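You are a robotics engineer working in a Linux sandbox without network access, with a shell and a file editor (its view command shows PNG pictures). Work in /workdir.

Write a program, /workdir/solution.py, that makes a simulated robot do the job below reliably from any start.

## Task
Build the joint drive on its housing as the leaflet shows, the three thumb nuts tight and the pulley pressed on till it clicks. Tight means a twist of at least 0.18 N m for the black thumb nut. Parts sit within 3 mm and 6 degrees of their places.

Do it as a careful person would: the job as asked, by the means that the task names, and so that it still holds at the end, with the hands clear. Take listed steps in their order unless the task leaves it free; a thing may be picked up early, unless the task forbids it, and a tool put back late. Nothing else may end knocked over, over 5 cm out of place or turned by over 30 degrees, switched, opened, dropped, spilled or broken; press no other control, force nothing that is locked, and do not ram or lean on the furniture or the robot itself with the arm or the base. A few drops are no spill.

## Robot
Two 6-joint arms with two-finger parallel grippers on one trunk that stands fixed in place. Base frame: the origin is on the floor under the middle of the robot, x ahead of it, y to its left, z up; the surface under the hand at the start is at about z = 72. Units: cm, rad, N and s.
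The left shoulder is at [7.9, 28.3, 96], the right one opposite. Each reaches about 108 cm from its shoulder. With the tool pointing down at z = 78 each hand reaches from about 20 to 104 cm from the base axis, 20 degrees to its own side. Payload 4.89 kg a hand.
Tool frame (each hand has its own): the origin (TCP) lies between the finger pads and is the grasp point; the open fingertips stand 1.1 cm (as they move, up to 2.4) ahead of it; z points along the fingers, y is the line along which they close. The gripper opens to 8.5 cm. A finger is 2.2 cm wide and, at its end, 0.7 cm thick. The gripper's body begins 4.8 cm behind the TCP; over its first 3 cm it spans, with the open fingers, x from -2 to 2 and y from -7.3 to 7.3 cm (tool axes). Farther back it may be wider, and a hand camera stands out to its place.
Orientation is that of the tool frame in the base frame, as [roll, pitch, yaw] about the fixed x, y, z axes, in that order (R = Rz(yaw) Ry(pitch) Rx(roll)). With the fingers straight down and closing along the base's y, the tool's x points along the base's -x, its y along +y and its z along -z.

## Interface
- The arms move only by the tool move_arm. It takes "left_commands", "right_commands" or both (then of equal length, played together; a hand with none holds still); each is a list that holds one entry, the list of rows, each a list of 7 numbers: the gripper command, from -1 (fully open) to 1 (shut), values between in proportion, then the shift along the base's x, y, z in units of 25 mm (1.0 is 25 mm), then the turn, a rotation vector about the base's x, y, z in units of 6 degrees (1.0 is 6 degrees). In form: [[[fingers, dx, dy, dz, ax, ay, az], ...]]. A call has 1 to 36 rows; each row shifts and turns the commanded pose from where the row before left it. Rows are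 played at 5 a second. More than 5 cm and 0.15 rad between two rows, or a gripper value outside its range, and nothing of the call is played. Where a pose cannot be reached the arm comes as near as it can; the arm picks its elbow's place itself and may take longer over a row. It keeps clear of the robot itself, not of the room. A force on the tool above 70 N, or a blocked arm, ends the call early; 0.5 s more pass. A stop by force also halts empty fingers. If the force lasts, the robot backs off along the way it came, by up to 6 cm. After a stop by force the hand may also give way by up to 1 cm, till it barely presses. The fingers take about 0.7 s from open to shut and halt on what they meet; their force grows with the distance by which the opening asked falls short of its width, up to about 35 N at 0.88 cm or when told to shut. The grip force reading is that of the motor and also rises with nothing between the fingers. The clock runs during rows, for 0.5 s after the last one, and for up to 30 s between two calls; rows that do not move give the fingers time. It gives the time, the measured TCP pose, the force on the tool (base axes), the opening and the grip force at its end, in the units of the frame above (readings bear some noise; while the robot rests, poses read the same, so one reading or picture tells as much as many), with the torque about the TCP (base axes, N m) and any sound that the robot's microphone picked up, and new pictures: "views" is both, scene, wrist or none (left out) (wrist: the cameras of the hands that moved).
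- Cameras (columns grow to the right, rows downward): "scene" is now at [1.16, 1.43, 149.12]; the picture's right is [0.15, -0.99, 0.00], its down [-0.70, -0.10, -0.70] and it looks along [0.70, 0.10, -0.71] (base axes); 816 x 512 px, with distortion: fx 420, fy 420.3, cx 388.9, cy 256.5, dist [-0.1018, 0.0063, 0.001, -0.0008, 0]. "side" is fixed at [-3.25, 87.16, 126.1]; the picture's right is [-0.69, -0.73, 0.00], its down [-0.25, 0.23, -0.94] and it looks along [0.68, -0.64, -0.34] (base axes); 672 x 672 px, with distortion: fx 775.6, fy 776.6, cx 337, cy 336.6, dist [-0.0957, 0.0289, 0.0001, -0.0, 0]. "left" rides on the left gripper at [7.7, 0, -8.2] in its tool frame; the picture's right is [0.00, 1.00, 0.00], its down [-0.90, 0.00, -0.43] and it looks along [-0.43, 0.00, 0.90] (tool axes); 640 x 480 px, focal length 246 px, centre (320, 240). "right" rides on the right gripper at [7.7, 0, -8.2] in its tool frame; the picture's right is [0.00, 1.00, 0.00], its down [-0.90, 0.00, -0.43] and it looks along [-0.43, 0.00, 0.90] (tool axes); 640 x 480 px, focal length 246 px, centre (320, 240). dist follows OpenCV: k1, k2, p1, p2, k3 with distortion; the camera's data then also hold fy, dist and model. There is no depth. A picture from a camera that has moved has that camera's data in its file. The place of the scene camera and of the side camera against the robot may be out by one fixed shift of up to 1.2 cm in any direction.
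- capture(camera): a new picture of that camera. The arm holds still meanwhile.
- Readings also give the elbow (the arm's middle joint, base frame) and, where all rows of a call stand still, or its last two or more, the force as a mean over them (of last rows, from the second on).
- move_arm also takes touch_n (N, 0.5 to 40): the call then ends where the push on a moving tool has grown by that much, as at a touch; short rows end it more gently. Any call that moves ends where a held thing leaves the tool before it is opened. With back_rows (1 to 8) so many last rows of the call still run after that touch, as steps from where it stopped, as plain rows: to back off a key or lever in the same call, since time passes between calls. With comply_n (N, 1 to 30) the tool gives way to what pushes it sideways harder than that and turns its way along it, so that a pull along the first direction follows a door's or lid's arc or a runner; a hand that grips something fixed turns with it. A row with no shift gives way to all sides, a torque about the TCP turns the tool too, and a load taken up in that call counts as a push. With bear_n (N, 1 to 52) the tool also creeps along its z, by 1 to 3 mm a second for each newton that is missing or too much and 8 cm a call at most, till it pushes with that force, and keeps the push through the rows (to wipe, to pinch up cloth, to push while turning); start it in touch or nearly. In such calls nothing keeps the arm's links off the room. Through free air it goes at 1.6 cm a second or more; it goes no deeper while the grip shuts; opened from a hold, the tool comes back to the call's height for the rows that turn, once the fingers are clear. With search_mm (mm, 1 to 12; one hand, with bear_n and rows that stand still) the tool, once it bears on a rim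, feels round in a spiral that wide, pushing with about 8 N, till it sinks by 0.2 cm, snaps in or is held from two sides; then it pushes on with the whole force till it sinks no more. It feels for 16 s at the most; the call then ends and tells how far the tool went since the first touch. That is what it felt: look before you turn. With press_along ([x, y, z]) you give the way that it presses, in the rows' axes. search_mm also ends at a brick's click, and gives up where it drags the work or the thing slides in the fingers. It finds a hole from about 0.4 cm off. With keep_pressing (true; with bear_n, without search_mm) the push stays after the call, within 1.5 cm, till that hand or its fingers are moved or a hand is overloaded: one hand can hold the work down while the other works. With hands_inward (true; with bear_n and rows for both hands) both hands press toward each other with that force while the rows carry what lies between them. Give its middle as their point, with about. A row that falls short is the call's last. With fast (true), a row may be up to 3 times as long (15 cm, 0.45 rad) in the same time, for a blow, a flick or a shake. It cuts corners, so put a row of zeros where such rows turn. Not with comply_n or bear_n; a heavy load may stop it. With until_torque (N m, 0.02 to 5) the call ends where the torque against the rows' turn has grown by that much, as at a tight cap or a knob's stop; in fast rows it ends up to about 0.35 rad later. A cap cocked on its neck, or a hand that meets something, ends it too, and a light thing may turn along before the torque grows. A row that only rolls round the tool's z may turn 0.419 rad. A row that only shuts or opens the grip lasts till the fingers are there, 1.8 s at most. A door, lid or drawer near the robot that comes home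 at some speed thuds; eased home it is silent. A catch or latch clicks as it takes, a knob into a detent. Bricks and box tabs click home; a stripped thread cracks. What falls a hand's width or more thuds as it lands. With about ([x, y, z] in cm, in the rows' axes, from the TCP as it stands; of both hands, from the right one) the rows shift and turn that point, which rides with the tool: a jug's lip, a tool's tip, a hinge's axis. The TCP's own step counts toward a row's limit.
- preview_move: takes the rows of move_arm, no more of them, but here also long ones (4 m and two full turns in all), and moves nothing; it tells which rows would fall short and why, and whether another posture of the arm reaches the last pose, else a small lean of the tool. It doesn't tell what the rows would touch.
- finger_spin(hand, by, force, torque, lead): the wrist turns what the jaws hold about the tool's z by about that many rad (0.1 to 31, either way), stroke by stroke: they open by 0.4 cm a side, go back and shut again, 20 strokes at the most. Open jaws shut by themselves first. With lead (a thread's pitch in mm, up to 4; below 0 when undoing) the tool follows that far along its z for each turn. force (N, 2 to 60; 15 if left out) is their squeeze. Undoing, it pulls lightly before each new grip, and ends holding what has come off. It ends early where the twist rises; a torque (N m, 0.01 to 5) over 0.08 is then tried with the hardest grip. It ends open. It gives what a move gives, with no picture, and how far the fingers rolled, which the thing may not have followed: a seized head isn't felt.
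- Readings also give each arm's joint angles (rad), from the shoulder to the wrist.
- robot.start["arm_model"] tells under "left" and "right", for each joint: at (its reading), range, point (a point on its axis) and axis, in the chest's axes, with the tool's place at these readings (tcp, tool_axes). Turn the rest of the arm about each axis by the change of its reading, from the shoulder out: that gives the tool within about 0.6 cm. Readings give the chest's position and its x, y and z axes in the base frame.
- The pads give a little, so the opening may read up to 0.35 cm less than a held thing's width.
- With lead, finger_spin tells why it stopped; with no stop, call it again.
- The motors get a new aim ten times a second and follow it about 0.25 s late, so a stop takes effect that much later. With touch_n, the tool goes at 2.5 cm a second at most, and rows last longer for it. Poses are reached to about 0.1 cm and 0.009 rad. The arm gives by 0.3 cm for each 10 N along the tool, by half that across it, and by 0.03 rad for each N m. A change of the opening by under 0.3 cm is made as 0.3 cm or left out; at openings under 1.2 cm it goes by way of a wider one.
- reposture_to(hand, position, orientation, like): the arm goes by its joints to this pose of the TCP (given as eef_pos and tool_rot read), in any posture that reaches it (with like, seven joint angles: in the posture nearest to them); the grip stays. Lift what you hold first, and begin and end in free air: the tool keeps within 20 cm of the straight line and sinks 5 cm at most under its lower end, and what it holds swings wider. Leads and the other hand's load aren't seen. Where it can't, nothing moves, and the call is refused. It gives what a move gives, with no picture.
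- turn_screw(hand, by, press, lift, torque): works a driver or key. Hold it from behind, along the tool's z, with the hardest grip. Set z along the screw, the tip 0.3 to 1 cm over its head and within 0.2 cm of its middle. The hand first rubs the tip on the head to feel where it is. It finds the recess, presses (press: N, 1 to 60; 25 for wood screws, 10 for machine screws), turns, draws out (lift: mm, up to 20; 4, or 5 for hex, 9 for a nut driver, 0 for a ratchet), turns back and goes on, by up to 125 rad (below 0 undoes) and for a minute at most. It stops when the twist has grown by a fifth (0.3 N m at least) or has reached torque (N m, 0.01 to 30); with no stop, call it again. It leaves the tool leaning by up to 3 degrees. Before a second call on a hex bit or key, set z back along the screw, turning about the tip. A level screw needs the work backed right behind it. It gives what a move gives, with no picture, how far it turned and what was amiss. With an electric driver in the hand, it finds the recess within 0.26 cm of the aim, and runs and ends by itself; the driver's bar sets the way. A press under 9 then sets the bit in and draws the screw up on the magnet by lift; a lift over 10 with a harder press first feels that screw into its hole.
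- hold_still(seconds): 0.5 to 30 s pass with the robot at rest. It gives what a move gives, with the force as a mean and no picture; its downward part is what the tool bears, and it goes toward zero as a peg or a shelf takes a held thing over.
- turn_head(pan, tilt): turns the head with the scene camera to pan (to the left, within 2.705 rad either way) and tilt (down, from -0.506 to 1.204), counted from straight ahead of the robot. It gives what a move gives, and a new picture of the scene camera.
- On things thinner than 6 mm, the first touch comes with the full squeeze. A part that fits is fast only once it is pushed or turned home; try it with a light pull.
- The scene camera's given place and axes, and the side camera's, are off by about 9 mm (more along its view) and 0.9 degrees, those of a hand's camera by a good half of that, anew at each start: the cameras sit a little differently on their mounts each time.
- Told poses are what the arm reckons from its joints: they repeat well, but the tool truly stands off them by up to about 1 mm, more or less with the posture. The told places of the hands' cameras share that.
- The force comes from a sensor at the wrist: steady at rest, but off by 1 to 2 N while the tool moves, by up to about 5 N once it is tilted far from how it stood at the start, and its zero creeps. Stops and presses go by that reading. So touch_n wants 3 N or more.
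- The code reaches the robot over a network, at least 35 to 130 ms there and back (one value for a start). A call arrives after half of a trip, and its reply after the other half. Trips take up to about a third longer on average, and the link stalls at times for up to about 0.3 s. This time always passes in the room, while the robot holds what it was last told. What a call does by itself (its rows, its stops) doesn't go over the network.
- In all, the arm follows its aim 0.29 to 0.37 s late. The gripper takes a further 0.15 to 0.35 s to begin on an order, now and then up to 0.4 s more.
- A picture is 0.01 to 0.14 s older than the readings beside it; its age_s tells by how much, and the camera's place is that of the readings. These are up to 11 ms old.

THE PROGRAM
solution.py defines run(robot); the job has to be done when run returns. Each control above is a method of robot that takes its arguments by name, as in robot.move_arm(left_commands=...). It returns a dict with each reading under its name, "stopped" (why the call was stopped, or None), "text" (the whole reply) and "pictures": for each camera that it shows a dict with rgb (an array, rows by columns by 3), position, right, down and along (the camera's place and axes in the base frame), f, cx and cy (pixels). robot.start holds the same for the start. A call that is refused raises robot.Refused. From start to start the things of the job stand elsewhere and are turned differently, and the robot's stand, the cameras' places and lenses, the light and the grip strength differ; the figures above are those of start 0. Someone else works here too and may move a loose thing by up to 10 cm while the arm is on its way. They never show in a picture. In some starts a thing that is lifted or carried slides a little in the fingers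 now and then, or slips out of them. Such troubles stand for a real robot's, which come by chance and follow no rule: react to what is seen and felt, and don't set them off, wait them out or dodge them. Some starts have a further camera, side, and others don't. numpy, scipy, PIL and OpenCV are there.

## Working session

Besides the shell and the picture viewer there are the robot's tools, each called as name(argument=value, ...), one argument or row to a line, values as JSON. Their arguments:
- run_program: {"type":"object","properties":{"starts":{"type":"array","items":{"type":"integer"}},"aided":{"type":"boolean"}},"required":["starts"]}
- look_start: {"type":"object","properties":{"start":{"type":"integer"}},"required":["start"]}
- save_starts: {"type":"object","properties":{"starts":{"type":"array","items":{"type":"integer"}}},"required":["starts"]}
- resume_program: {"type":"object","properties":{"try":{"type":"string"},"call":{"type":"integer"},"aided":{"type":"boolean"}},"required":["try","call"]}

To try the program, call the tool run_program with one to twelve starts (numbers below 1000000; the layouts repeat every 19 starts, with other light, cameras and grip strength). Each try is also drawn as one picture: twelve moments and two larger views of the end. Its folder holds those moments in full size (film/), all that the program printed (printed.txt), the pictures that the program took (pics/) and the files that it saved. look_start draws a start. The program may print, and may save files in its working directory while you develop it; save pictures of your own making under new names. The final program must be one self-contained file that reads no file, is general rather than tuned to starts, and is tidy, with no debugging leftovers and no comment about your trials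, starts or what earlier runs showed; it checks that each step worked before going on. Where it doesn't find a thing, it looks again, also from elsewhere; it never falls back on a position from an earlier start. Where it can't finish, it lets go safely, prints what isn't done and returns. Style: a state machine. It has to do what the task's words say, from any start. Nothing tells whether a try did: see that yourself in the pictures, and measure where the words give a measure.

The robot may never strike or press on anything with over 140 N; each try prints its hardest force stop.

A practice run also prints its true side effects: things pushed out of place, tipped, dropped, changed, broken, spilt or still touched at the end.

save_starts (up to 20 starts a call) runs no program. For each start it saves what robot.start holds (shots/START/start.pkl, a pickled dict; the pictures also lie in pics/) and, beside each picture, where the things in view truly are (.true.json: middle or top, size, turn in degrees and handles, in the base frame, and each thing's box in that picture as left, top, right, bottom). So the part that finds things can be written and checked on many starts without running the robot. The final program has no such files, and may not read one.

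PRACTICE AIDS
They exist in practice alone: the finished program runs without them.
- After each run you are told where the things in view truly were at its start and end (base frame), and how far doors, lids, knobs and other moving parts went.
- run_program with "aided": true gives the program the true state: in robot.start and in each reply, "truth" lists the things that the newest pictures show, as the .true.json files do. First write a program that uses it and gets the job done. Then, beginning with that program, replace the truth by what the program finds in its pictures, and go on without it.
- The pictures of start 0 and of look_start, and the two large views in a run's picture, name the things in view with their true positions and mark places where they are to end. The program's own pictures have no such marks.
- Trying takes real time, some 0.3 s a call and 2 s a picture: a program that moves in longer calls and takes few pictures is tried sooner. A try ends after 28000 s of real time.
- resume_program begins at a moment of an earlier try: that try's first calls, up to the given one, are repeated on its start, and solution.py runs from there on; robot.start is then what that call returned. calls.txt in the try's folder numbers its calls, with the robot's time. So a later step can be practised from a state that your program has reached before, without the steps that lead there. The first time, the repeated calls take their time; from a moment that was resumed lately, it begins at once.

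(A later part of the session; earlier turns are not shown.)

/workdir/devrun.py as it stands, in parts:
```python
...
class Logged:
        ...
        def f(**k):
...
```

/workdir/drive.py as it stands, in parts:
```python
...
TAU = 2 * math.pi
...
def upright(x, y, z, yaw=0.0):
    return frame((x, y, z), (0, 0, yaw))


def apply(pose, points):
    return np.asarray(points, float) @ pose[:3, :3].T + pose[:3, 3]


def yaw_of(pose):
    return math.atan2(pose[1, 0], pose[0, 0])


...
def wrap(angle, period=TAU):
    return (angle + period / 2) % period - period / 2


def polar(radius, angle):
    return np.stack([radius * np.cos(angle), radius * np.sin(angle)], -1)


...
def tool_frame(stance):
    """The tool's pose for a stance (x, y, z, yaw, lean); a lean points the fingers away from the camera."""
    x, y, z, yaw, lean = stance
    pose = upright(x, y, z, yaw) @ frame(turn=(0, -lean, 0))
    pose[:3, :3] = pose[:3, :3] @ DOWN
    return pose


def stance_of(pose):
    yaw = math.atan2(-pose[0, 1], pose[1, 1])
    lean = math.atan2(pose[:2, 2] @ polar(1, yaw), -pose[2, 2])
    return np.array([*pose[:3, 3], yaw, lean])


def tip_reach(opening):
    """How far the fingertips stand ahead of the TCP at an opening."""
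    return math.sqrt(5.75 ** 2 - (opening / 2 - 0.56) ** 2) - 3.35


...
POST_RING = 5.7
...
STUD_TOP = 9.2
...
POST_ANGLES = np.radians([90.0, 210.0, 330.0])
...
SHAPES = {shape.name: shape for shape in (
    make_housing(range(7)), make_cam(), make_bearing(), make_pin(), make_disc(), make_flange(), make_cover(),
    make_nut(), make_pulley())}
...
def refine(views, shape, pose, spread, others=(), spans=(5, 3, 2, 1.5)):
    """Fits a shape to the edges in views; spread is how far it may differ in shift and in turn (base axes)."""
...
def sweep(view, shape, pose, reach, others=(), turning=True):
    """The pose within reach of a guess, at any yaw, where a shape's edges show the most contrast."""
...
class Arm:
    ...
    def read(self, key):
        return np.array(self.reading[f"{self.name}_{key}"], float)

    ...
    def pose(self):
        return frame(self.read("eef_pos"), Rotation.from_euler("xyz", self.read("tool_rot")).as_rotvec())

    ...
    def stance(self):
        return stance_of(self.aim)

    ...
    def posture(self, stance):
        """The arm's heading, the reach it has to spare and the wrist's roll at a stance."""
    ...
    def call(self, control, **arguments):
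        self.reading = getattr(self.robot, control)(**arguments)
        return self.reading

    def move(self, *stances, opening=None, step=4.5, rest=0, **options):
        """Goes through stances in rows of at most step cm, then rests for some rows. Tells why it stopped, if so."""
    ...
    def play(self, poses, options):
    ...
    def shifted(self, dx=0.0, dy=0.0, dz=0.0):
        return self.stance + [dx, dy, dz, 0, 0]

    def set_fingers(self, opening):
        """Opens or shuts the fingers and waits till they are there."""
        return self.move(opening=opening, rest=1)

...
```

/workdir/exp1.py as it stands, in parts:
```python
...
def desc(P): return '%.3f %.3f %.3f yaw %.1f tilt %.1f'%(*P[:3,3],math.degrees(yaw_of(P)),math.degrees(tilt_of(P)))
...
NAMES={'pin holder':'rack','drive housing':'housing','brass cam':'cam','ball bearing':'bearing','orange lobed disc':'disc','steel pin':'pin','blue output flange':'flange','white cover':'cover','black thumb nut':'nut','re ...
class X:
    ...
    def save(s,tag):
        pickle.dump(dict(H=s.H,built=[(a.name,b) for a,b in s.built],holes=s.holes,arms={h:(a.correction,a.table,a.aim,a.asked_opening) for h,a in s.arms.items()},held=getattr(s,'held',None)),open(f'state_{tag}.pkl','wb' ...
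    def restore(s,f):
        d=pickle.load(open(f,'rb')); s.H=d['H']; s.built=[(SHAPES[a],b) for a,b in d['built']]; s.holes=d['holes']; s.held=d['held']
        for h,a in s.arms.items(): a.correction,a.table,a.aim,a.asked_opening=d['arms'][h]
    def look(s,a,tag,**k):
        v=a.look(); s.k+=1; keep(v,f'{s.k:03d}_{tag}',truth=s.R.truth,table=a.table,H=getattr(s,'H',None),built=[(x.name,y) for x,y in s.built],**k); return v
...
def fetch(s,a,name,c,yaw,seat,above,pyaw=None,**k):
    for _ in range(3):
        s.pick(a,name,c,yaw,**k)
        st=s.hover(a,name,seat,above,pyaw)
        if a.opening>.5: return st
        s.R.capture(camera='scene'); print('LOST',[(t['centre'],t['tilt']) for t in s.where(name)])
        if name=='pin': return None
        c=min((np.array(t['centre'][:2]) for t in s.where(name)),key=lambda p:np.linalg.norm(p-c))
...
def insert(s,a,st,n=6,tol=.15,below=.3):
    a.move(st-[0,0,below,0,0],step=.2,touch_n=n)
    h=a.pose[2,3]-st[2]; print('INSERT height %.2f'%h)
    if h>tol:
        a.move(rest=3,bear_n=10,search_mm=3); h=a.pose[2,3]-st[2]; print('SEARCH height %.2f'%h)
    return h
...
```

resume_program(
  try="014_start16",
  call=427,
  aided=true,
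)

```text
start 16: the program ran to its end; ended at 859 s after 63 calls; force stops 0; side effects: none; picture: runs/015_start16/film.png
truly, at the start (base frame, cm): drive housing middle [80.8, -1.4, 76.6], turned 63.0 degrees; brass cam middle [72.1, -16.9, 72.5], turned -180.0 degrees; ball bearing middle [67.2, 3.2, 72.5], turned 162.0 degrees; orange lobed disc middle [81.5, -25.8, 73.1], turned -157.0 degrees; steel pin middle [79.3, -15.2, 73.2], turned -152.0 degrees; steel pin middle [66.0, -1.6, 73.2], turned 59.0 degrees; steel pin middle [70.7, -4.9, 73.2], turned 77.0 degrees; steel pin middle [72.5, 9.7, 73.2], turned -135.0 degrees; steel pin middle [59.8, 6.7, 73.2], turned 52.0 degrees; steel pin middle [78.4, 18.5, 73.2], turned 4.0 degrees; blue output flange middle [74.1, -38.2, 74.1], turned -59.0 degrees; white cover middle [91.1, 23.2, 72.9], turned -94.0 degrees; black thumb nut middle [84.4, -34.7, 73.0], turned -169.0 degrees; black thumb nut middle [84.4, -14.6, 73.0], turned -19.0 degrees; black thumb nut middle [62.0, -13.3, 73.0], turned -42.0 degrees; red pulley middle [65.1, -28.9, 72.8], turned -149.0 degrees
truly, at the end (base frame, cm): drive housing middle [82.4, -1.5, 76.6], turned 41.0 degrees; orange lobed disc middle [83.1, -2.0, 78.6], turned -139.0 degrees; steel pin middle [94.4, 8.2, 73.2], turned 86.0 degrees; steel pin middle [81.3, -5.8, 77.9], turned -85.0 degrees; steel pin middle [79.7, 0.2, 77.9], turned 22.0 degrees; steel pin middle [85.9, 0.5, 77.9], turned 119.0 degrees; steel pin middle [84.8, -5.6, 77.9], turned 165.0 degrees; steel pin middle [86.8, -2.8, 77.9], turned 35.0 degrees; steel pin middle [82.7, 1.8, 77.9], turned -83.0 degrees; blue output flange middle [82.9, -2.1, 80.6], turned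 -78.0 degrees; white cover middle [84.3, -1.9, 80.6], turned -79.0 degrees; black thumb nut middle [81.1, -7.5, 81.4], turned -97.0 degrees; black thumb nut middle [83.4, -12.2, 73.0], turned -44.0 degrees; black thumb nut middle [62.0, -13.3, 73.0], turned -42.0 degrees; red pulley middle [77.4, -6.0, 72.8], turned -34.0 degrees; pin holder middle [70.2, 20.0, 72.5], turned -90.0 degrees
.09, 0.01] w 3.56 43.2 
housing 81.824 -1.871 72.105 yaw 53.8 tilt 0.0 0.3266076445579529 141
held pulley [ 0.071 -0.026  2.456] -1.8895680724462664e-15 0.5367336273193359 81
  #462 t824.5 move_a r n2  [81.93, -1.85, 86.09] yaw 17.0 F [0.0, -0.1, -0.4] T [0.03, 0.02, 0.01] w 3.56 42.5 
seat stance [81.891 -1.816 84.062  0.3    0.   ]
STATE pulley_hover after call 462
probe 0 0 0 -> height 1.18 side [0.052 0.001] F [ 0.2 -0.3  1. ] touch
probe 0.07 0 0 -> height 1.18 side [ 0.141 -0.016] F [ 0.4 -0.1  0.2] touch
probe -0.07 0 0 -> height 1.15 side [-0.05   0.043] F [0.3 0.  0.2] touch
probe 0 0.07 0 -> height 1.16 side [0.023 0.01 ] F [ 0.4 -0.2  0.8] touch
probe 0 -0.07 0 -> height 1.16 side [-0.003 -0.108] F [0.  0.1 0.2] touch
  #478 t843.1 move_a r n2  [81.88, -1.81, 85.54] yaw 17.4 F [0.3, -0.1, -0.8] T [0.02, 0.04, 0.0] w 3.56 43.1 
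  #479 t844.7 move_a r n9 {'touch_n': 4} [81.9, -1.83, 85.22] yaw 17.4 F [0.2, -0.4, 0.1] T [0.08, 0.04, -0.01] w 3.56 42.3 stopped in row 5 (right hand): TOUCH
[([81.8, -1.9, 83.5], -132.0, 1, [82.7, 84.3])]
  #481 t846.5 move_a r n5 {'bear_n': 8} [81.9, -1.82, 85.21] yaw 17.4 F [-1.8, -1.1, 8.1] T [0.01, 0.06, -0.03] w 3.56 42.6 
height 1.1484105298081175
  #482 t848.2 move_a r n5 {'bear_n': 12} [81.9, -1.82, 85.21] yaw 17.4 F [-2.8, -1.5, 11.7] T [0.0, 0.08, -0.03] w 3.56 42.5 
height 1.1484105298081175
  #483 t849.9 move_a r n5 {'bear_n': 16} [81.91, -1.81, 85.21] yaw 17.4 F [-4.1, -2.0, 15.0] T [-0.02, 0.04, -0.03] w 3.56 42.6 
height 1.1484105298081175
  #484 t851.6 move_a r n5 {'bear_n': 20} [81.91, -1.8, 85.19] yaw 17.4 F [-5.1, -2.6, 18.7] T [-0.02, 0.07, -0.03] w 3.56 42.7 
height 1.1284105298081215
  #485 t853.3 move_a r n5 {'bear_n': 25} [81.91, -1.79, 85.17] yaw 17.4 F [-6.5, -3.2, 23.8] T [-0.03, 0.08, -0.04] w 3.56 42.5 
height 1.1084105298081255
  #486 t855.0 move_a r n5 {'bear_n': 30} [81.88, -1.81, 85.13] yaw 17.4 F [-8.0, -3.5, 29.1] T [-0.09, 0.06, -0.04] w 3.56 43.0 
height 1.0684105298081192
[([82.4, -1.5, 76.6], 41.0, 0, [72.0, 81.2]), ([82.9, -2.1, 80.6], -79.0, 0, [78.5, 82.7]), ([81.8, -1.9, 83.5], -132.0, 3, [82.5, 84.4])]
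  #488 t857.3 move_a r n1  [81.93, -1.81, 85.14] yaw 17.3 F [0.4, 0.0, -0.4] T [0.01, 0.05, 0.0] w 4.45 0.0 
  #489 t859.0 move_a r n5  [81.91, -1.81, 88.34] yaw 17.3 F [0.5, 0.1, -0.7] T [-0.02, 0.07, -0.02] w 4.45 0.1 
placed pulley -0.402 -0.031 9.500 yaw 0.0 tilt 0.0 0.17658792436122894 90
[('housing', [82.4, -1.5, 76.6], 41.0, 0, [72.0, 81.2])]
STATE pulley after call 490
```

```bash
cd /workdir && cut -c1-250 runs/015_start16/printed.txt | head -24
```

```text
[([80.5, -1.5, 76.6], 60.0, 0, [72.0, 81.2]), ([81.1, -7.6, 81.4], -75.0, 0, [80.4, 82.4])]
  #429 t781.9 move_a r n4  [81.17, -7.51, 83.9] yaw 36.4 F [-0.1, -0.4, -0.4] T [0.07, -0.02, 0.0] w 3.92 0.1 
  #430 t783.4 move_a r n1  [81.15, -7.5, 83.9] yaw 36.5 F [0.4, 1.2, -0.6] T [-0.17, 0.0, 0.08] w 2.39 43.0 
  #431 t784.9 move_a r n4  [81.16, -7.5, 83.9] yaw 36.5 F [-1.0, 1.2, 0.0] T [0.24, 0.0, 0.07] w 2.39 42.5 
  #432 t786.4 move_a r n4  [81.12, -7.5, 83.91] yaw 35.2 F [-1.0, 0.2, -0.2] T [-0.04, 0.0, 0.14] w 2.39 42.8 
  #433 t788.0 move_a r n4  [81.14, -7.5, 83.91] yaw 34.3 F [-3.1, -1.0, -0.5] T [0.11, 0.19, 0.25] w 2.39 43.4 
  #434 t789.5 move_a r n4  [81.12, -7.48, 83.89] yaw 33.0 F [-0.8, 0.5, -0.3] T [-0.04, 0.17, 0.13] w 2.39 42.8 
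  #435 t791.0 move_a r n4  [81.17, -7.51, 83.89] yaw 31.7 F [-1.6, 1.7, -0.4] T [0.16, 0.14, 0.12] w 2.39 42.3 
  #436 t792.5 move_a r n4  [81.17, -7.5, 83.89] yaw 30.8 F [-1.4, 2.0, -0.6] T [0.01, 0.16, 0.1] w 2.39 43.1 
  #437 t794.0 move_a r n4  [81.13, -7.48, 83.89] yaw 29.3 F [-0.6, 1.2, -0.7] T [-0.1, 0.12, 0.06] w 2.39 43.1 
  #438 t795.5 move_a r n4  [81.13, -7.46, 83.88] yaw 28.3 F [-0.6, 1.4, -0.8] T [0.01, 0.03, 0.16] w 2.39 43.1 
  #439 t797.0 move_a r n4  [81.15, -7.47, 83.88] yaw 27.2 F [-1.0, 1.2, -0.1] T [-0.02, 0.09, 0.04] w 2.39 42.9 
  #440 t798.5 move_a r n4  [81.16, -7.48, 83.88] yaw 25.7 F [0.4, 2.9, -0.7] T [0.03, -0.03, 0.01] w 2.39 43.0 
  #441 t800.0 move_a r n4  [81.14, -7.46, 83.88] yaw 24.9 F [-0.6, 0.6, -0.4] T [0.1, 0.12, 0.09] w 2.39 42.6 
  #442 t801.5 move_a r n4  [81.15, -7.47, 83.88] yaw 23.4 F [0.9, 1.1, -0.3] T [0.0, 0.05, 0.02] w 2.39 43.0 
  #443 t803.1 move_a r n4  [81.17, -7.47, 83.88] yaw 22.6 F [1.1, 0.6, -0.3] T [-0.1, -0.02, 0.15] w 2.39 42.6 
[([81.7, -1.4, 76.6], 48.0, 0, [72.0, 81.2]), ([81.1, -7.5, 81.4], -89.0, 0, [80.4, 82.4])]
  #445 t804.3 move_a r n2 {'until_torque': 0.6} [81.13, -7.48, 83.88] yaw 14.9 F [-1.4, 1.2, -0.4] T [0.0, 0.11, 0.16] w 2.39 43.2 
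[([82.4, -1.5, 76.6], 41.0, 0, [72.0, 81.2]), ([81.1, -7.5, 81.4], -97.0, 0, [80.4, 82.4])]
  #447 t805.7 move_a r n1  [81.23, -7.49, 83.9] yaw 14.4 F [0.3, -0.6, -0.2] T [0.09, 0.05, 0.0] w 3.92 0.1 
  #448 t807.2 move_a r n4  [81.23, -7.49, 83.9] yaw 14.4 F [0.3, -0.6, -0.1] T [0.1, 0.07, -0.01] w 3.92 0.0 
  #449 t808.7 move_a r n4  [81.17, -7.51, 88.88] yaw 14.4 F [0.8, -0.3, -0.5] T [0.04, 0.13, 0.01] w 3.92 0.0 
  #450 t811.5 move_a r n8  [65.1, -28.97, 87.1] yaw -0.2 F [0.6, 0.0, -0.4] T [0.02, 0.08, -0.01] w 5.4 0.1 
  #451 t813.1 move_a r n4  [65.05, -28.96, 77.88] yaw -0.1 F [0.3, -0.3, 0.0] T [0.05, 0.07, 0.0] w 5.4 0.2 
```

```bash
cd /workdir && cat >> exp1.py <<'E'
@_m
def rolls(s,a,by,pitch=0.1,**k):
    n=math.ceil(abs(by)/.4); st=a.stance
    return a.play([tool_frame(st+np.array([0,0,-pitch*by/TAU,-by,0])*(i+1)/n) for i in range(n)],k)
@_m
def tr(s,n=('nut','housing'),cam='right'):
    s.R.capture(camera=cam); print([(t['centre'],t['yaw'],t['tilt'],t['foot_top_z']) for t in s.R.truth if NAMES.get(t['name']) in n and t['centre'][2]>76])
E
cat > solution.py <<'E'
import sys; sys.path.insert(0,'/workdir')
from exp1 import *
def run(robot):
    x=X(robot); a=x.arms['right']; l=x.arms['left']
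    x.restore('/workdir/runs/014_start16/state_nut_on.pkl'); x.R.n=449; a.aim=a.pose; a.asked_opening=3.9
    print({k:v for k,v in robot.start.items() if k not in('pictures','truth','arm_model')})
    x.H=upright(83.0,-2.15,a.table,math.radians(41))
    seat=upright(*polar(POST_RING,POST_ANGLES[0]),STUD_TOP-.3)
    hd=a.posture([79,2,85,0,0])[0]
    st=x.fetch(a,'nut',[62,-13.3],0,seat,2.3,hd+2.75,rel=0)
    if x.insert(a,st,n=5)>.15: return
    x.tr(); x.save('nut2_on')
    for k in range(5):
        x.rolls(a,5.5,until_torque=.1); x.tr()
        a.set_fingers(3.4)
        if k<4: x.rolls(a,-5.5,0); a.set_fingers(0)
    a.move(a.shifted(dz=5),step=1.5); x.save('nut2_spun')
    N=(x.H@upright(*polar(POST_RING,POST_ANGLES[1]),0))[:2,3]; A=(x.H@seat)[:2,3]
    a.move(np.r_[N,89,hd+1.5,0],rest=1)
    v=x.look(a,'over_nut'); f=refine([v],SHAPES['nut'],sweep(v,SHAPES['nut'],upright(*N,a.table+8.35),1),(1,1,0,0,0,.3)); print(desc(f.pose),f.score)
    hs=np.r_[0,0,0,math.radians(-75),math.radians(45)]; hs[:3]=np.r_[A,l.table+10.45]-apply(tool_frame(hs),[.98,0,2.26])
    l.move(hs+[0,10,8,0,0],opening=0); l.move(hs+[0,0,3,0,0],rest=1); x.look(l,'holder'); l.move(hs-[0,0,1,0,0],step=.2,touch_n=4); print('holder height',l.pose[2,3]-hs[2])
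    l.move(rest=4,bear_n=15,press_along=[0,0,-1],keep_pressing=True)
    v=x.look(a,'over_nut'); f=refine([v],SHAPES['nut'],f.pose,(1,1,0,0,0,.3)); print(desc(f.pose),f.score)
    yaw=hd+1.5; yaw+=wrap(yaw_of(f.pose)+TAU/16-yaw,TAU/8)
    st=np.r_[f.pose[:2,3],a.table+8.35+.9+tip_reach(2.4),yaw,0]
    a.move(st+[0,0,2,0,0],opening=3.6,rest=1); a.move(st,step=.5,touch_n=5); a.set_fingers(0); x.save('tighten')
    x.R.capture(camera='scene')
    for tq in (.1,.2,.3,.4,.5,.6,.8):
        t0=a.read('ft_torque')[2]
        a.move(a.stance-[0,0,0,.5,0],until_torque=.12) if False else a.play([tool_frame(a.stance-[0,0,0,.03*(i+1),0]) for i in range(20)],dict(until_torque=tq))
        for _ in range(2): a.move(rest=3)
        print(x.R.last['text'][-700:] if tq==.1 else '')
        x.tr()
E
```

```text
(no output)
```

resume_program(
  try="015_start16",
  call=449,
  aided=true,
)

```text
start 16: the program ran to its end; ended at 932 s after 79 calls; force stops 0; side effects: drive nut is still touched; drive nut is still touched; picture: runs/016_start16/film.png
truly, at the start (base frame, cm): drive housing middle [80.8, -1.4, 76.6], turned 63.0 degrees; brass cam middle [72.1, -16.9, 72.5], turned -180.0 degrees; ball bearing middle [67.2, 3.2, 72.5], turned 162.0 degrees; orange lobed disc middle [81.5, -25.8, 73.1], turned -157.0 degrees; steel pin middle [79.3, -15.2, 73.2], turned -152.0 degrees; steel pin middle [66.0, -1.6, 73.2], turned 59.0 degrees; steel pin middle [70.7, -4.9, 73.2], turned 77.0 degrees; steel pin middle [72.5, 9.7, 73.2], turned -135.0 degrees; steel pin middle [59.8, 6.7, 73.2], turned 52.0 degrees; steel pin middle [78.4, 18.5, 73.2], turned 4.0 degrees; blue output flange middle [74.1, -38.2, 74.1], turned -59.0 degrees; white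 cover middle [91.1, 23.2, 72.9], turned -94.0 degrees; black thumb nut middle [84.4, -34.7, 73.0], turned -169.0 degrees; black thumb nut middle [84.4, -14.6, 73.0], turned -19.0 degrees; black thumb nut middle [62.0, -13.3, 73.0], turned -42.0 degrees; red pulley middle [65.1, -28.9, 72.8], turned -149.0 degrees
truly, at the end (base frame, cm): drive housing middle [82.3, -1.6, 76.6], turned 40.0 degrees; orange lobed disc middle [83.0, -2.0, 78.6], turned -141.0 degrees; steel pin middle [94.4, 8.2, 73.2], turned 86.0 degrees; steel pin middle [81.1, -5.8, 77.9], turned -86.0 degrees; steel pin middle [79.6, 0.2, 77.9], turned 21.0 degrees; steel pin middle [85.8, 0.3, 77.9], turned 117.0 degrees; steel pin middle [82.7, 1.8, 77.9], turned -84.0 degrees; blue output flange middle [82.8, -2.2, 80.6], turned -80.0 degrees; white cover middle [84.1, -2.0, 80.6], turned -80.0 degrees; black thumb nut middle [80.8, -7.6, 81.4], turned -121.0 degrees; black thumb nut middle [83.4, -12.2, 73.0], turned -44.0 degrees; black thumb nut middle [79.1, 2.2, 81.5], turned 21.0 degrees; red pulley middle [65.1, -28.9, 72.8], turned -149.0 degrees; pin holder middle [70.2, 20.0, 72.5], turned -90.0 degrees; leaflet middle [113.0, 5.9, 85.3], turned -88.0 degrees
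.4, -0.3] T [0.07, 0.12, 0.02] w 2.45 42.6 

[([82.3, -1.6, 76.6], 41.0, 0, [72.0, 81.2]), ([81.0, -7.5, 81.4], -101.0, 0, [80.4, 82.4]), ([79.1, 2.1, 81.5], 21.0, 0, [80.5, 82.5])]
  #513 t911.3 move_a r n20 {'until_torque': 0.4} [80.97, -7.52, 83.67] yaw 98.2 F [1.2, -0.5, -0.4] T [0.09, 0.06, -0.13] w 2.39 42.8 stopped in row 3 (right hand): the torque grew by the amount asked; the commanded pose is now the measured one
  #514 t912.6 move_a r n3  [80.96, -7.51, 83.67] yaw 98.4 F [2.1, -0.6, -0.4] T [0.1, 0.15, -0.04] w 2.39 42.6 
  #515 t913.9 move_a r n3  [80.95, -7.52, 83.67] yaw 98.5 F [1.8, -0.6, -0.5] T [0.07, 0.18, -0.03] w 2.39 42.6 

[([82.3, -1.6, 76.6], 41.0, 0, [72.0, 81.2]), ([80.9, -7.5, 81.4], -103.0, 0, [80.4, 82.4]), ([79.1, 2.2, 81.5], 21.0, 0, [80.5, 82.5])]
  #517 t915.2 move_a r n20 {'until_torque': 0.5} [80.95, -7.52, 83.67] yaw 96.6 F [1.5, -0.2, -0.5] T [0.04, 0.12, -0.18] w 2.39 43.0 stopped in row 3 (right hand): the torque grew by the amount asked; the commanded pose is now the measured one
  #518 t916.5 move_a r n3  [80.95, -7.52, 83.67] yaw 97.0 F [3.1, 0.0, -0.4] T [0.08, 0.25, -0.11] w 2.39 42.1 
  #519 t917.8 move_a r n3  [80.94, -7.52, 83.67] yaw 97.1 F [2.4, 0.3, -0.7] T [0.09, 0.2, -0.07] w 2.39 42.5 

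[([82.3, -1.6, 76.6], 41.0, 0, [72.0, 81.2]), ([80.9, -7.5, 81.4], -105.0, 0, [80.4, 82.4]), ([79.1, 2.2, 81.5], 21.0, 0, [80.5, 82.5])]
  #521 t920.8 move_a r n20 {'until_torque': 0.6} [80.89, -7.53, 83.65] yaw 90.1 F [0.5, 0.1, -0.1] T [0.02, 0.04, -0.06] w 2.45 43.2 stopped in row 6 (right hand): the torque grew by the amount asked; the commanded pose is now the measured one
  #522 t922.1 move_a r n3  [80.88, -7.53, 83.65] yaw 90.3 F [1.2, -0.4, 0.0] T [0.09, 0.01, -0.03] w 2.45 42.1 
  #523 t923.4 move_a r n3  [80.88, -7.53, 83.65] yaw 90.4 F [0.4, -0.6, -0.1] T [-0.05, -0.25, 0.08] w 2.39 42.6 

[([82.3, -1.6, 76.6], 40.0, 0, [72.0, 81.2]), ([80.9, -7.6, 81.4], -111.0, 0, [80.4, 82.4]), ([79.1, 2.2, 81.5], 21.0, 0, [80.5, 82.5])]
  #525 t929.0 move_a r n20 {'until_torque': 0.8} [80.85, -7.47, 83.66] yaw 56.4 F [-2.6, 1.8, -0.4] T [0.07, 0.05, 0.27] w 2.59 42.9 
  #526 t930.3 move_a r n3  [80.85, -7.47, 83.66] yaw 56.2 F [-3.2, 2.4, -0.4] T [0.19, 0.11, 0.15] w 2.59 43.1 
  #527 t931.6 move_a r n3  [80.85, -7.47, 83.66] yaw 56.1 F [-3.5, 3.1, -0.5] T [0.06, 0.02, 0.13] w 2.59 43.1 

[([82.3, -1.6, 76.6], 40.0, 0, [72.0, 81.2]), ([80.8, -7.6, 81.4], -121.0, 0, [80.4, 82.4]), ([79.1, 2.2, 81.5], 21.0, 0, [80.5, 82.5])]
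```

```bash
cd /workdir && cut -c1-420 runs/016_start16/printed.txt | sed -n '1,3p;14,95p'
```

```text
{'stopped': None, 'text': "t: 808.7\nleft_eef_pos: [52.04, 44.94, 100.0]\nleft_tool_rot: [-3.141, -0.002, 3.14]\nleft_contact_force: [-0.3, 0.0, 0.5]\nleft_ft_torque: [-0.01, -0.05, 0.01]\nleft_opening: 4.64\nleft_finger_force: 0.1\nleft_joint angles: [-0.358, -0.056, 0.0, 1.997, 1.941, 1.571, -0.36]\nleft_elbow: [4.1, 40.48, 138.4]\nright_eef_pos: [81.16, -7.5, 88.88]\nright_tool_rot: [3.14, 0.0, -2.89]\nright_conta
  #450 t810.8 move_a r n7  [62.08, -13.31, 87.13] yaw 0.0 F [0.5, -0.2, -0.1] T [0.05, 0.07, -0.01] w 4.19 0.1 
  #451 t812.1 move_a r n3  [61.99, -13.29, 78.38] yaw 0.0 F [0.4, -0.4, -0.3] T [0.09, 0.06, 0.0] w 4.19 0.1 
housing 82.905 -2.061 72.089 yaw 41.7 tilt 0.0 0.6646341681480408 164
held nut [ 0.028 -0.01   3.306] 9.627639689510074 0.471435546875 83
  #462 t826.2 move_a r n2  [79.11, 2.12, 86.3] yaw 179.4 F [0.1, -0.3, -0.2] T [0.06, 0.01, 0.02] w 2.52 42.9 
seat stance [79.087  2.186 84.311  3.135  0.   ]
  #463 t829.5 move_a r n12 {'touch_n': 5} [79.08, 2.16, 84.34] yaw 179.4 F [0.3, 0.4, 0.5] T [-0.05, 0.06, 0.01] w 2.52 42.8 stopped in row 12 (right hand): TOUCH
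INSERT height 0.03
[([82.4, -1.6, 76.6], 42.0, 0, [72.0, 81.2]), ([81.1, -7.5, 81.4], -96.0, 0, [80.4, 82.4]), ([79.1, 2.1, 82.0], 164.0, 0, [81.0, 83.0])]
STATE nut2_on after call 464
  #465 t833.5 move_a r n14 {'until_torque': 0.1} [79.08, 2.16, 84.25] yaw -135.6 F [0.5, -0.4, 2.4] T [0.06, 0.08, 0.03] w 2.48 42.8 
[([82.4, -1.6, 76.6], 42.0, 0, [72.0, 81.2]), ([81.1, -7.5, 81.4], -96.0, 0, [80.4, 82.4]), ([79.1, 2.1, 81.9], -151.0, 0, [80.9, 82.9])]
  #467 t834.9 move_a r n1  [79.09, 2.18, 84.14] yaw -135.7 F [0.3, -0.2, -0.2] T [0.04, 0.04, 0.01] w 3.37 0.1 
  #468 t838.4 move_a r n14  [79.09, 2.19, 84.19] yaw 179.5 F [0.1, 0.1, -0.6] T [0.0, 0.0, -0.01] w 3.37 0.1 
  #469 t839.7 move_a r n1  [79.09, 2.18, 84.21] yaw 179.6 F [0.3, -0.9, -0.1] T [0.03, 0.01, 0.02] w 2.48 43.0 
  #470 t843.2 move_a r n14 {'until_torque': 0.1} [79.09, 2.19, 84.11] yaw -135.8 F [0.2, -0.7, 2.8] T [0.09, 0.02, 0.03] w 2.45 43.0 
[([82.4, -1.6, 76.6], 42.0, 0, [72.0, 81.2]), ([81.1, -7.5, 81.4], -96.0, 0, [80.4, 82.4]), ([79.1, 2.2, 81.8], -112.0, 0, [80.8, 82.8])]
  #472 t844.4 move_a r n1  [79.11, 2.16, 84.01] yaw -135.4 F [0.5, -0.3, -0.3] T [0.05, 0.06, -0.01] w 3.4 0.1 
  #473 t848.0 move_a r n14  [79.11, 2.11, 84.04] yaw 179.7 F [0.4, -0.4, -0.4] T [0.09, 0.06, -0.01] w 3.4 0.0 
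  #474 t849.3 move_a r n1  [79.1, 2.14, 84.05] yaw 179.7 F [0.4, 0.6, -0.3] T [0.13, 0.05, 0.01] w 2.39 43.0 
  #475 t852.8 move_a r n14 {'until_torque': 0.1} [79.1, 2.15, 83.96] yaw -135.5 F [0.1, -0.2, 2.6] T [0.06, -0.01, 0.02] w 2.39 43.4 
[([82.3, -1.6, 76.6], 42.0, 0, [72.0, 81.2]), ([81.1, -7.5, 81.4], -96.0, 0, [80.4, 82.4]), ([79.1, 2.1, 81.7], -67.0, 0, [80.7, 82.7])]
  #477 t854.2 move_a r n1  [79.07, 2.17, 83.84] yaw -135.6 F [0.4, -0.3, -0.1] T [0.06, 0.05, 0.0] w 3.4 0.1 
  #478 t857.7 move_a r n14  [79.07, 2.13, 83.82] yaw 179.5 F [0.8, -0.1, -0.5] T [0.02, 0.11, 0.0] w 3.4 0.0 
  #479 t859.0 move_a r n1  [79.07, 2.17, 83.93] yaw 179.5 F [0.7, 0.7, -0.1] T [0.04, 0.07, 0.01] w 2.39 42.9 
  #480 t862.9 move_a r n14 {'until_torque': 0.1} [79.08, 2.18, 83.87] yaw -135.7 F [0.7, -0.4, 2.0] T [0.08, 0.08, 0.04] w 2.39 42.7 
[([82.3, -1.6, 76.6], 42.0, 0, [72.0, 81.2]), ([81.1, -7.5, 81.4], -96.0, 0, [80.4, 82.4]), ([79.1, 2.1, 81.6], -23.0, 0, [80.6, 82.6])]
  #482 t864.3 move_a r n1  [79.05, 2.15, 83.76] yaw -135.7 F [0.0, -0.3, 0.0] T [0.09, 0.01, 0.01] w 3.4 0.0 
  #483 t867.8 move_a r n14  [79.04, 2.17, 83.78] yaw 179.6 F [0.3, -0.9, -0.4] T [0.15, 0.06, 0.02] w 3.4 0.0 
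  #484 t869.3 move_a r n1  [79.04, 2.15, 83.79] yaw 179.6 F [0.2, -1.8, -0.1] T [0.11, 0.05, 0.02] w 2.39 42.8 
  #485 t872.8 move_a r n14 {'until_torque': 0.1} [79.06, 2.15, 83.68] yaw -135.7 F [0.5, -1.0, 2.5] T [0.13, 0.03, 0.03] w 2.39 43.0 
[([82.3, -1.6, 76.6], 42.0, 0, [72.0, 81.2]), ([81.0, -7.5, 81.4], -96.0, 0, [80.4, 82.4]), ([79.1, 2.1, 81.5], 22.0, 0, [80.5, 82.5])]
  #487 t874.2 move_a r n1  [79.07, 2.16, 83.6] yaw -135.8 F [0.2, -0.4, -0.2] T [0.08, 0.03, 0.01] w 3.4 0.0 
  #488 t875.7 move_a r n4  [79.05, 2.15, 88.61] yaw -135.8 F [0.6, -0.2, -0.7] T [0.03, 0.08, 0.0] w 3.4 0.1 
STATE nut2_spun after call 488
  #489 t882.8 move_a r n32  [81.28, -7.49, 88.91] yaw 108.0 F [0.8, 0.4, -0.7] T [-0.05, 0.12, 0.0] w 3.4 0.0 
81.056 -7.448 80.456 yaw -8.8 tilt 0.0 0.5404399037361145
  #491 t886.8 move_a l n11  [78.89, 13.11, 92.64] yaw -75.1 F [2.3, 1.6, 0.0] T [-0.16, 0.21, -0.26] w 0.0 33.4 
  #492 t889.1 move_a l n4  [78.9, 3.04, 87.64] yaw -75.1 F [2.1, 2.3, 0.2] T [-0.22, 0.21, -0.26] w 0.0 33.7 
  #494 t893.1 move_a l n20 {'touch_n': 4} [78.87, 3.06, 84.98] yaw -75.1 F [2.9, 1.6, 1.0] T [-0.17, 0.21, -0.27] w 0.0 33.0 stopped in row 16 (left hand): TOUCH
holder height 0.3063889030321434
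  #495 t894.6 move_a l n4 {'bear_n': 15, 'press_along': [0, 0, -1], 'keep_pressing': True} [78.86, 3.08, 84.96] yaw -75.5 F [-0.2, 2.0, 15.0] T [-0.36, 0.22, -0.27] w 0.0 33.2 
81.051 -7.452 80.456 yaw -12.8 tilt 0.0 0.5813047885894775
  #497 t896.0 move_a r n3  [81.16, -7.47, 85.69] yaw 99.8 F [0.7, -0.2, 0.0] T [0.03, 0.1, 0.02] w 3.73 0.0 
  #498 t897.5 move_a r n4 {'touch_n': 5} [81.04, -7.5, 83.72] yaw 99.8 F [0.3, 0.4, 0.3] T [-0.05, 0.03, 0.0] w 3.73 0.0 
  #499 t899.0 move_a r n1  [81.05, -7.51, 83.67] yaw 99.9 F [-2.0, -0.6, -0.1] T [-0.07, 0.05, 0.1] w 2.48 42.9 
STATE tighten after call 499
  #501 t900.0 move_a r n20 {'until_torque': 0.1} [81.04, -7.51, 83.67] yaw 99.7 F [0.8, 0.0, -0.4] T [0.03, 0.04, 0.0] w 2.48 43.3 stopped in row 2 (right hand): the torque grew by the amount asked; the commanded pose is now the measured one
  #502 t901.3 move_a r n3  [81.04, -7.51, 83.67] yaw 99.9 F [1.7, -0.6, -0.1] T [0.05, 0.08, 0.07] w 2.48 42.9 
  #503 t902.6 move_a r n3  [81.03, -7.51, 83.67] yaw 99.9 F [1.2, -0.2, -0.4] T [0.01, 0.18, 0.08] w 2.48 43.0 
.22, -0.27]
left_opening: 0.0
left_finger_force: 33.6
left_joint angles: [0.127, 0.848, 0.0, 1.443, 2.663, 0.852, -1.045]
left_elbow: [37.5, 37.21, 124.08]
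right_eef_pos: [81.03, -7.51, 83.67]
right_tool_rot: [3.142, 0.004, -1.398]
right_contact_force: [1.2, -0.2, -0.4]
right_mean force: [1.45, -0.44, -0.36]
right_ft_torque: [0.01, 0.18, 0.08]
right_opening: 2.48
right_finger_force: 43.0
right_joint angles: [0.267, 0.948, 0.0, 0.96, 1.908, 1.567, -1.477]
right_elbow: [39.1, -32.21, 120.81]
right joints allow a turn about the tool's z of: [4.538, -1.571]
chest position: [-0.06, -0.02, 95.99]
chest axes: [[1.0, 0.0, 0.0004], [0.0, 1.0, 0.0], [-0.0004, 0.0, 1.0]]
head pan, tilt: [-0.016, 0.808]
[([82.3, -1.6, 76.6], 41.0, 0, [72.0, 81.2]), ([81.0, -7.5, 81.4], -98.0, 0, [80.4, 82.4]), ([79.1, 2.1, 81.5], 21.0, 0, [80.5, 82.5])]
  #505 t903.7 move_a r n20 {'until_torque': 0.2} [81.01, -7.51, 83.67] yaw 99.9 F [1.5, -0.6, -0.4] T [0.12, 0.08, 0.08] w 2.45 42.5 stopped in row 2 (right hand): the torque grew by the amount asked; the commanded pose is now the measured one
  #506 t905.0 move_a r n3  [81.01, -7.51, 83.67] yaw 100.1 F [0.3, -1.2, -0.3] T [0.1, -0.03, 0.1] w 2.45 42.3 
  #507 t906.3 move_a r n3  [80.99, -7.51, 83.68] yaw 100.1 F [0.4, -1.1, -0.4] T [0.08, -0.07, 0.13] w 2.45 42.9 

[([82.3, -1.6, 76.6], 41.0, 0, [72.0, 81.2]), ([81.0, -7.5, 81.4], -99.0, 0, [80.4, 82.4]), ([79.1, 2.1, 81.5], 21.0, 0, [80.5, 82.5])]
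  #509 t907.5 move_a r n20 {'until_torque': 0.3} [80.99, -7.51, 83.67] yaw 98.8 F [1.1, -0.3, -0.2] T [0.06, 0.12, -0.04] w 2.45 42.7 stopped in row 3 (right hand): the torque grew by the amount asked; the commanded pose is now the measured one
  #510 t908.8 move_a r n3  [80.99, -7.51, 83.67] yaw 99.0 F [1.3, -0.7, -0.3] T [0.06, 0.1, 0.04] w 2.45 42.9 
  #511 t910.1 move_a r n3  [80.98, -7.51, 83.67] yaw 99.1 F [1.7, -0.4, -0.3] T [0.07, 0.12, 0.02] w 2.45 42.6 

[([82.3, -1.6, 76.6], 41.0, 0, [72.0, 81.2]), ([81.0, -7.5, 81.4], -101.0, 0, [80.4, 82.4]), ([79.1, 2.1, 81.5], 21.0, 0, [80.5, 82.5])]
  #513 t911.3 move_a r n20 {'until_torque': 0.4} [80.97, -7.52, 83.67] yaw 98.2 F [1.2, -0.5, -0.4] T [0.09, 0.06, -0.13] w 2.39 42.8 stopped in row 3 (right hand): the torque grew by the amount asked; the commanded pose is now the measured one
  #514 t912.6 move_a r n3  [80.96, -7.51, 83.67] yaw 98.4 F [2.1, -0.6, -0.4] T [0.1, 0.15, -0.04] w 2.39 42.6 
  #515 t913.9 move_a r n3  [80.95, -7.52, 83.67] yaw 98.5 F [1.8, -0.6, -0.5] T [0.07, 0.18, -0.03] w 2.39 42.6 

[([82.3, -1.6, 76.6], 41.0, 0, [72.0, 81.2]), ([80.9, -7.5, 81.4], -103.0, 0, [80.4, 82.4]), ([79.1, 2.2, 81.5], 21.0, 0, [80.5, 82.5])]
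```

View /workdir/runs/016_start16/film.png

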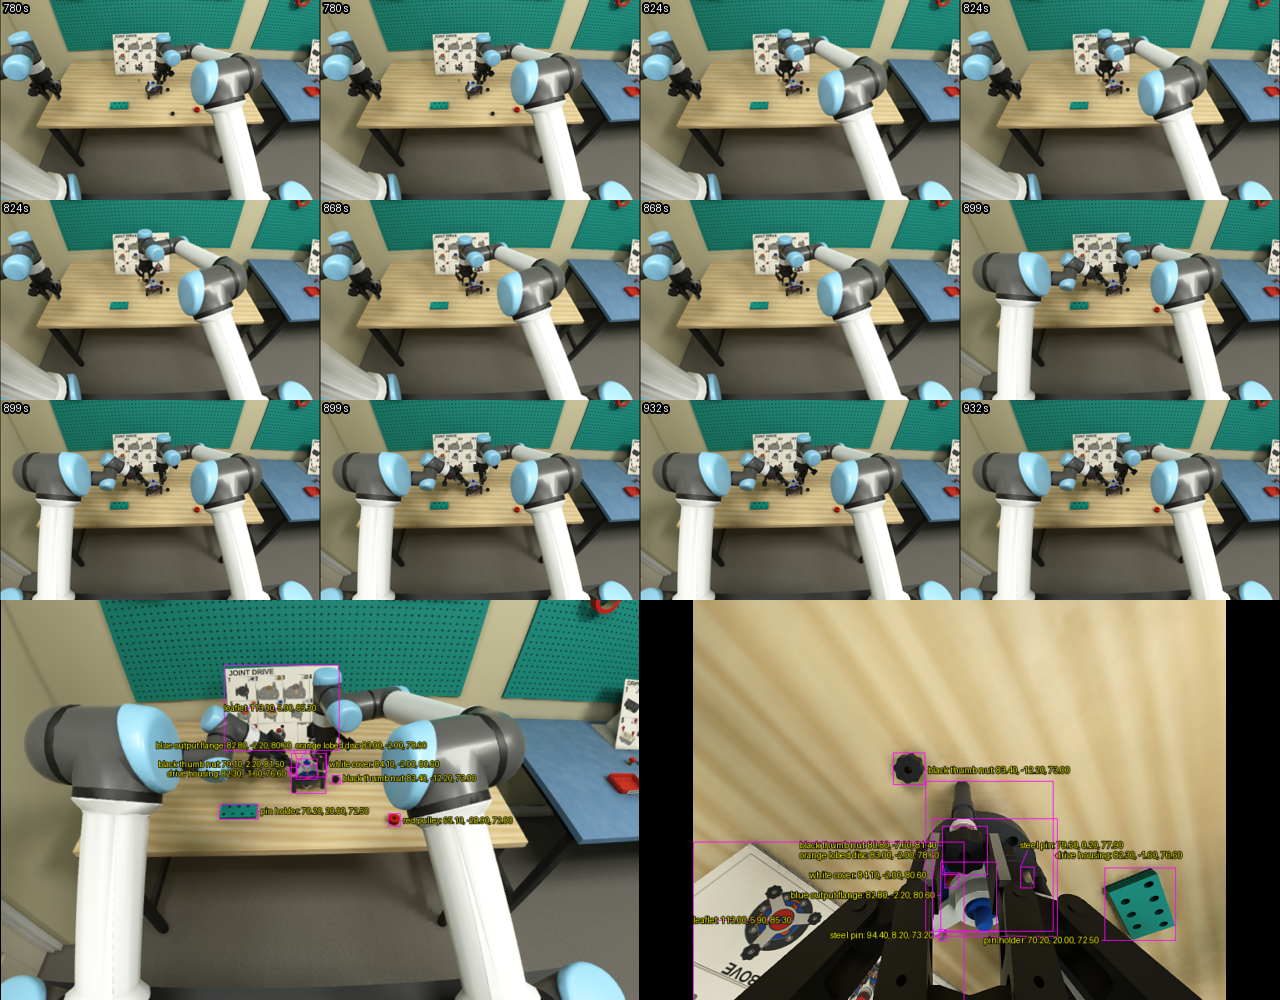

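```bash
cd /workdir && cat > solution.py <<'E'
import sys; sys.path.insert(0,'/workdir')
from exp1 import *
def run(robot):
    x=X(robot); a=x.arms['right']; l=x.arms['left']
    x.restore('/workdir/runs/016_start16/state_tighten.pkl'); x.R.n=499
    x.tr(); x.R.verbose=False
    if a.opening<2: return
    for k in range(16):
        a.play([tool_frame(a.stance-[0,0,0,.035,0])]*2,{})
        T=[a.read('ft_torque')[2]]
        for _ in range(5):
            o=a.call('hold_still',seconds=.5); T.append(a.read('ft_torque')[2])
        x.R.capture(camera='right')
        print(k,'yaw %.1f aim %.1f'%(math.degrees(stance_of(a.pose)[3]),math.degrees(a.stance[3])),np.array(T),'mean %.2f'%np.mean(T),'w',a.opening,a.read('contact_force'),[(t['yaw'],t['foot_top_z'][0]) for t in x.R.truth if NAMES.get(t['name']) in('nut','housing') and t['centre'][2]>76],[s for s in o['text'].split('\n') if 'heard' in s])
    print(o['text'])
E
```

```text
(no output)
```

resume_program(
  try="016_start16",
  call=499,
  aided=true,
)

```text
start 16: the program ran to its end; ended at 1004 s after 113 calls; force stops 0; side effects: drive nut is still touched; drive nut is still touched; picture: runs/017_start16/film.png
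truly, at the start (base frame, cm): drive housing middle [80.8, -1.4, 76.6], turned 63.0 degrees; brass cam middle [72.1, -16.9, 72.5], turned -180.0 degrees; ball bearing middle [67.2, 3.2, 72.5], turned 162.0 degrees; orange lobed disc middle [81.5, -25.8, 73.1], turned -157.0 degrees; steel pin middle [79.3, -15.2, 73.2], turned -152.0 degrees; steel pin middle [66.0, -1.6, 73.2], turned 59.0 degrees; steel pin middle [70.7, -4.9, 73.2], turned 77.0 degrees; steel pin middle [72.5, 9.7, 73.2], turned -135.0 degrees; steel pin middle [59.8, 6.7, 73.2], turned 52.0 degrees; steel pin middle [78.4, 18.5, 73.2], turned 4.0 degrees; blue output flange middle [74.1, -38.2, 74.1], turned -59.0 degrees; white cover middle [91.1, 23.2, 72.9], turned -94.0 degrees; black thumb nut middle [84.4, -34.7, 73.0], turned -169.0 degrees; black thumb nut middle [84.4, -14.6, 73.0], turned -19.0 degrees; black thumb nut middle [62.0, -13.3, 73.0], turned -42.0 degrees; red pulley middle [65.1, -28.9, 72.8], turned -149.0 degrees
truly, at the end (base frame, cm): drive housing middle [82.4, -1.6, 76.6], turned 41.0 degrees; orange lobed disc middle [83.1, -2.0, 78.6], turned -140.0 degrees; steel pin middle [81.2, -5.8, 77.9], turned -85.0 degrees; steel pin middle [79.7, 0.2, 77.9], turned 21.0 degrees; steel pin middle [85.9, 0.4, 77.9], turned 118.0 degrees; steel pin middle [84.7, -5.7, 77.9], turned 164.0 degrees; steel pin middle [82.7, 1.8, 77.9], turned -83.0 degrees; blue output flange middle [82.9, -2.2, 80.6], turned -79.0 degrees; white cover middle [84.2, -2.0, 80.6], turned -79.0 degrees; black thumb nut middle [81.0, -7.5, 81.4], turned -119.0 degrees; black thumb nut middle [83.4, -12.2, 73.0], turned -44.0 degrees; black thumb nut middle [79.2, 2.2, 81.5], turned 3.0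 degrees; red pulley middle [65.1, -28.9, 72.8], turned -149.0 degrees; pin holder middle [70.2, 20.0, 72.5], turned -90.0 degrees; leaflet middle [113.0, 5.9, 85.3], turned -88.0 degrees
3  1.4] [(41.0, 72.0), (-104.0, 80.4), (4.0, 80.5)] []
4 yaw 89.9 aim 90.0 [0.46 0.28 0.22 0.19 0.19 0.16] mean 0.25 w 2.48 [-4.  -0.4  2.1] [(41.0, 72.0), (-107.0, 80.4), (4.0, 80.5)] []
5 yaw 87.8 aim 88.0 [0.53 0.34 0.22 0.19 0.25 0.17] mean 0.28 w 2.48 [-4.4 -0.3  2.2] [(41.0, 72.0), (-109.0, 80.4), (4.0, 80.5)] []
6 yaw 86.1 aim 86.0 [0.48 0.29 0.24 0.21 0.18 0.19] mean 0.26 w 2.48 [-3.8  0.   1.8] [(41.0, 72.0), (-110.0, 80.4), (4.0, 80.5)] []
7 yaw 83.8 aim 84.0 [0.54 0.39 0.25 0.23 0.17 0.17] mean 0.29 w 2.48 [-1.7 -0.8  0.6] [(41.0, 72.0), (-112.0, 80.4), (4.0, 80.5)] []
8 yaw 82.1 aim 82.0 [0.55 0.35 0.27 0.2  0.18 0.18] mean 0.29 w 2.52 [-2.8 -1.2  0.8] [(41.0, 72.0), (-113.0, 80.4), (4.0, 80.5)] []
9 yaw 79.8 aim 79.9 [0.5  0.39 0.26 0.2  0.2  0.15] mean 0.28 w 2.52 [-3.4 -2.6  0.9] [(41.0, 72.0), (-114.0, 80.4), (4.0, 80.5)] []
10 yaw 77.8 aim 77.9 [0.51 0.33 0.23 0.21 0.18 0.17] mean 0.27 w 2.52 [-3.9  0.1  0.7] [(41.0, 72.0), (-115.0, 80.4), (4.0, 80.5)] []
11 yaw 75.8 aim 75.9 [0.53 0.4  0.23 0.23 0.22 0.24] mean 0.31 w 2.52 [-4.3 -0.6  2.5] [(41.0, 72.0), (-116.0, 80.4), (4.0, 80.5)] []
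12 yaw 73.9 aim 74.0 [0.26 0.23 0.16 0.2  0.14 0.17] mean 0.19 w 2.56 [-0.2 -1.  -0.3] [(41.0, 72.0), (-117.0, 80.4), (4.0, 80.5)] []
13 yaw 71.9 aim 72.0 [0.49 0.36 0.28 0.19 0.18 0.19] mean 0.28 w 2.56 [-4.5 -0.1  0.3] [(41.0, 72.0), (-118.0, 80.4), (4.0, 80.5)] []
14 yaw 69.7 aim 70.0 [0.45 0.26 0.22 0.22 0.18 0.19] mean 0.25 w 2.56 [-3.5 -0.7 -0.9] [(41.0, 72.0), (-118.0, 80.4), (4.0, 80.5)] []
15 yaw 67.9 aim 68.0 [0.4  0.25 0.21 0.23 0.23 0.16] mean 0.25 w 2.56 [-3.4 -0.5 -0.4] [(41.0, 72.0), (-119.0, 80.4), (3.0, 80.5)] []
t: 1003.5
left_eef_pos: [78.98, 3.06, 84.96]
left_tool_rot: [3.13, 0.793, 1.822]
left_contact_force: [4.1, 1.4, 14.1]
left_mean force: [3.79, 1.64, 14.52]
left_still pressing with: 15
left_ft_torque: [-0.36, 0.11, -0.22]
left_opening: 0.0
left_finger_force: 32.8
left_joint angles: [0.127, 0.85, 0.0, 1.442, 2.663, 0.855, -1.044]
left_elbow: [37.61, 37.2, 124.11]
right_eef_pos: [81.03, -7.44, 83.68]
right_tool_rot: [3.14, 0.005, -1.956]
right_contact_force: [-3.4, -0.5, -0.4]
right_mean force: [-3.42, 0.17, -0.38]
right_ft_torque: [0.23, 0.16, 0.16]
right_opening: 2.56
right_finger_force: 43.0
right_joint angles: [0.267, 0.948, 0.0, 0.962, 1.909, 1.566, -0.92]
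right_elbow: [39.1, -32.2, 120.78]
chest position: [-0.06, -0.02, 95.99]
chest axes: [[1.0, 0.0, 0.0004], [0.0, 1.0, 0.0], [-0.0004, 0.0, 1.0]]
head pan, tilt: [-0.016, 0.808]
```

```bash
cd /workdir && cut -c1-420 runs/017_start16/printed.txt | head -7
```

```text
[([82.3, -1.6, 76.6], 42.0, 0, [72.0, 81.2]), ([81.0, -7.5, 81.4], -96.0, 0, [80.4, 82.4]), ([79.1, 2.1, 81.5], 4.0, 0, [80.5, 82.5])]
0 yaw 97.9 aim 97.8 [0.35 0.2  0.14 0.08 0.08 0.1 ] mean 0.16 w 2.48 [ 1.4 -0.8  1.5] [(41.0, 72.0), (-98.0, 80.4), (4.0, 80.5)] []
1 yaw 95.9 aim 95.9 [0.35 0.25 0.16 0.25 0.18 0.15] mean 0.22 w 2.48 [-3.9 -0.6  2.3] [(41.0, 72.0), (-100.0, 80.4), (4.0, 80.5)] []
2 yaw 94.1 aim 93.9 [0.34 0.21 0.18 0.17 0.13 0.12] mean 0.19 w 2.48 [-3.2 -0.2  1.7] [(41.0, 72.0), (-102.0, 80.4), (4.0, 80.5)] []
3 yaw 91.9 aim 92.0 [0.39 0.2  0.15 0.17 0.14 0.14] mean 0.20 w 2.48 [-3.4 -0.3  1.4] [(41.0, 72.0), (-104.0, 80.4), (4.0, 80.5)] []
4 yaw 89.9 aim 90.0 [0.46 0.28 0.22 0.19 0.19 0.16] mean 0.25 w 2.48 [-4.  -0.4  2.1] [(41.0, 72.0), (-107.0, 80.4), (4.0, 80.5)] []
5 yaw 87.8 aim 88.0 [0.53 0.34 0.22 0.19 0.25 0.17] mean 0.28 w 2.48 [-4.4 -0.3  2.2] [(41.0, 72.0), (-109.0, 80.4), (4.0, 80.5)] []
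```

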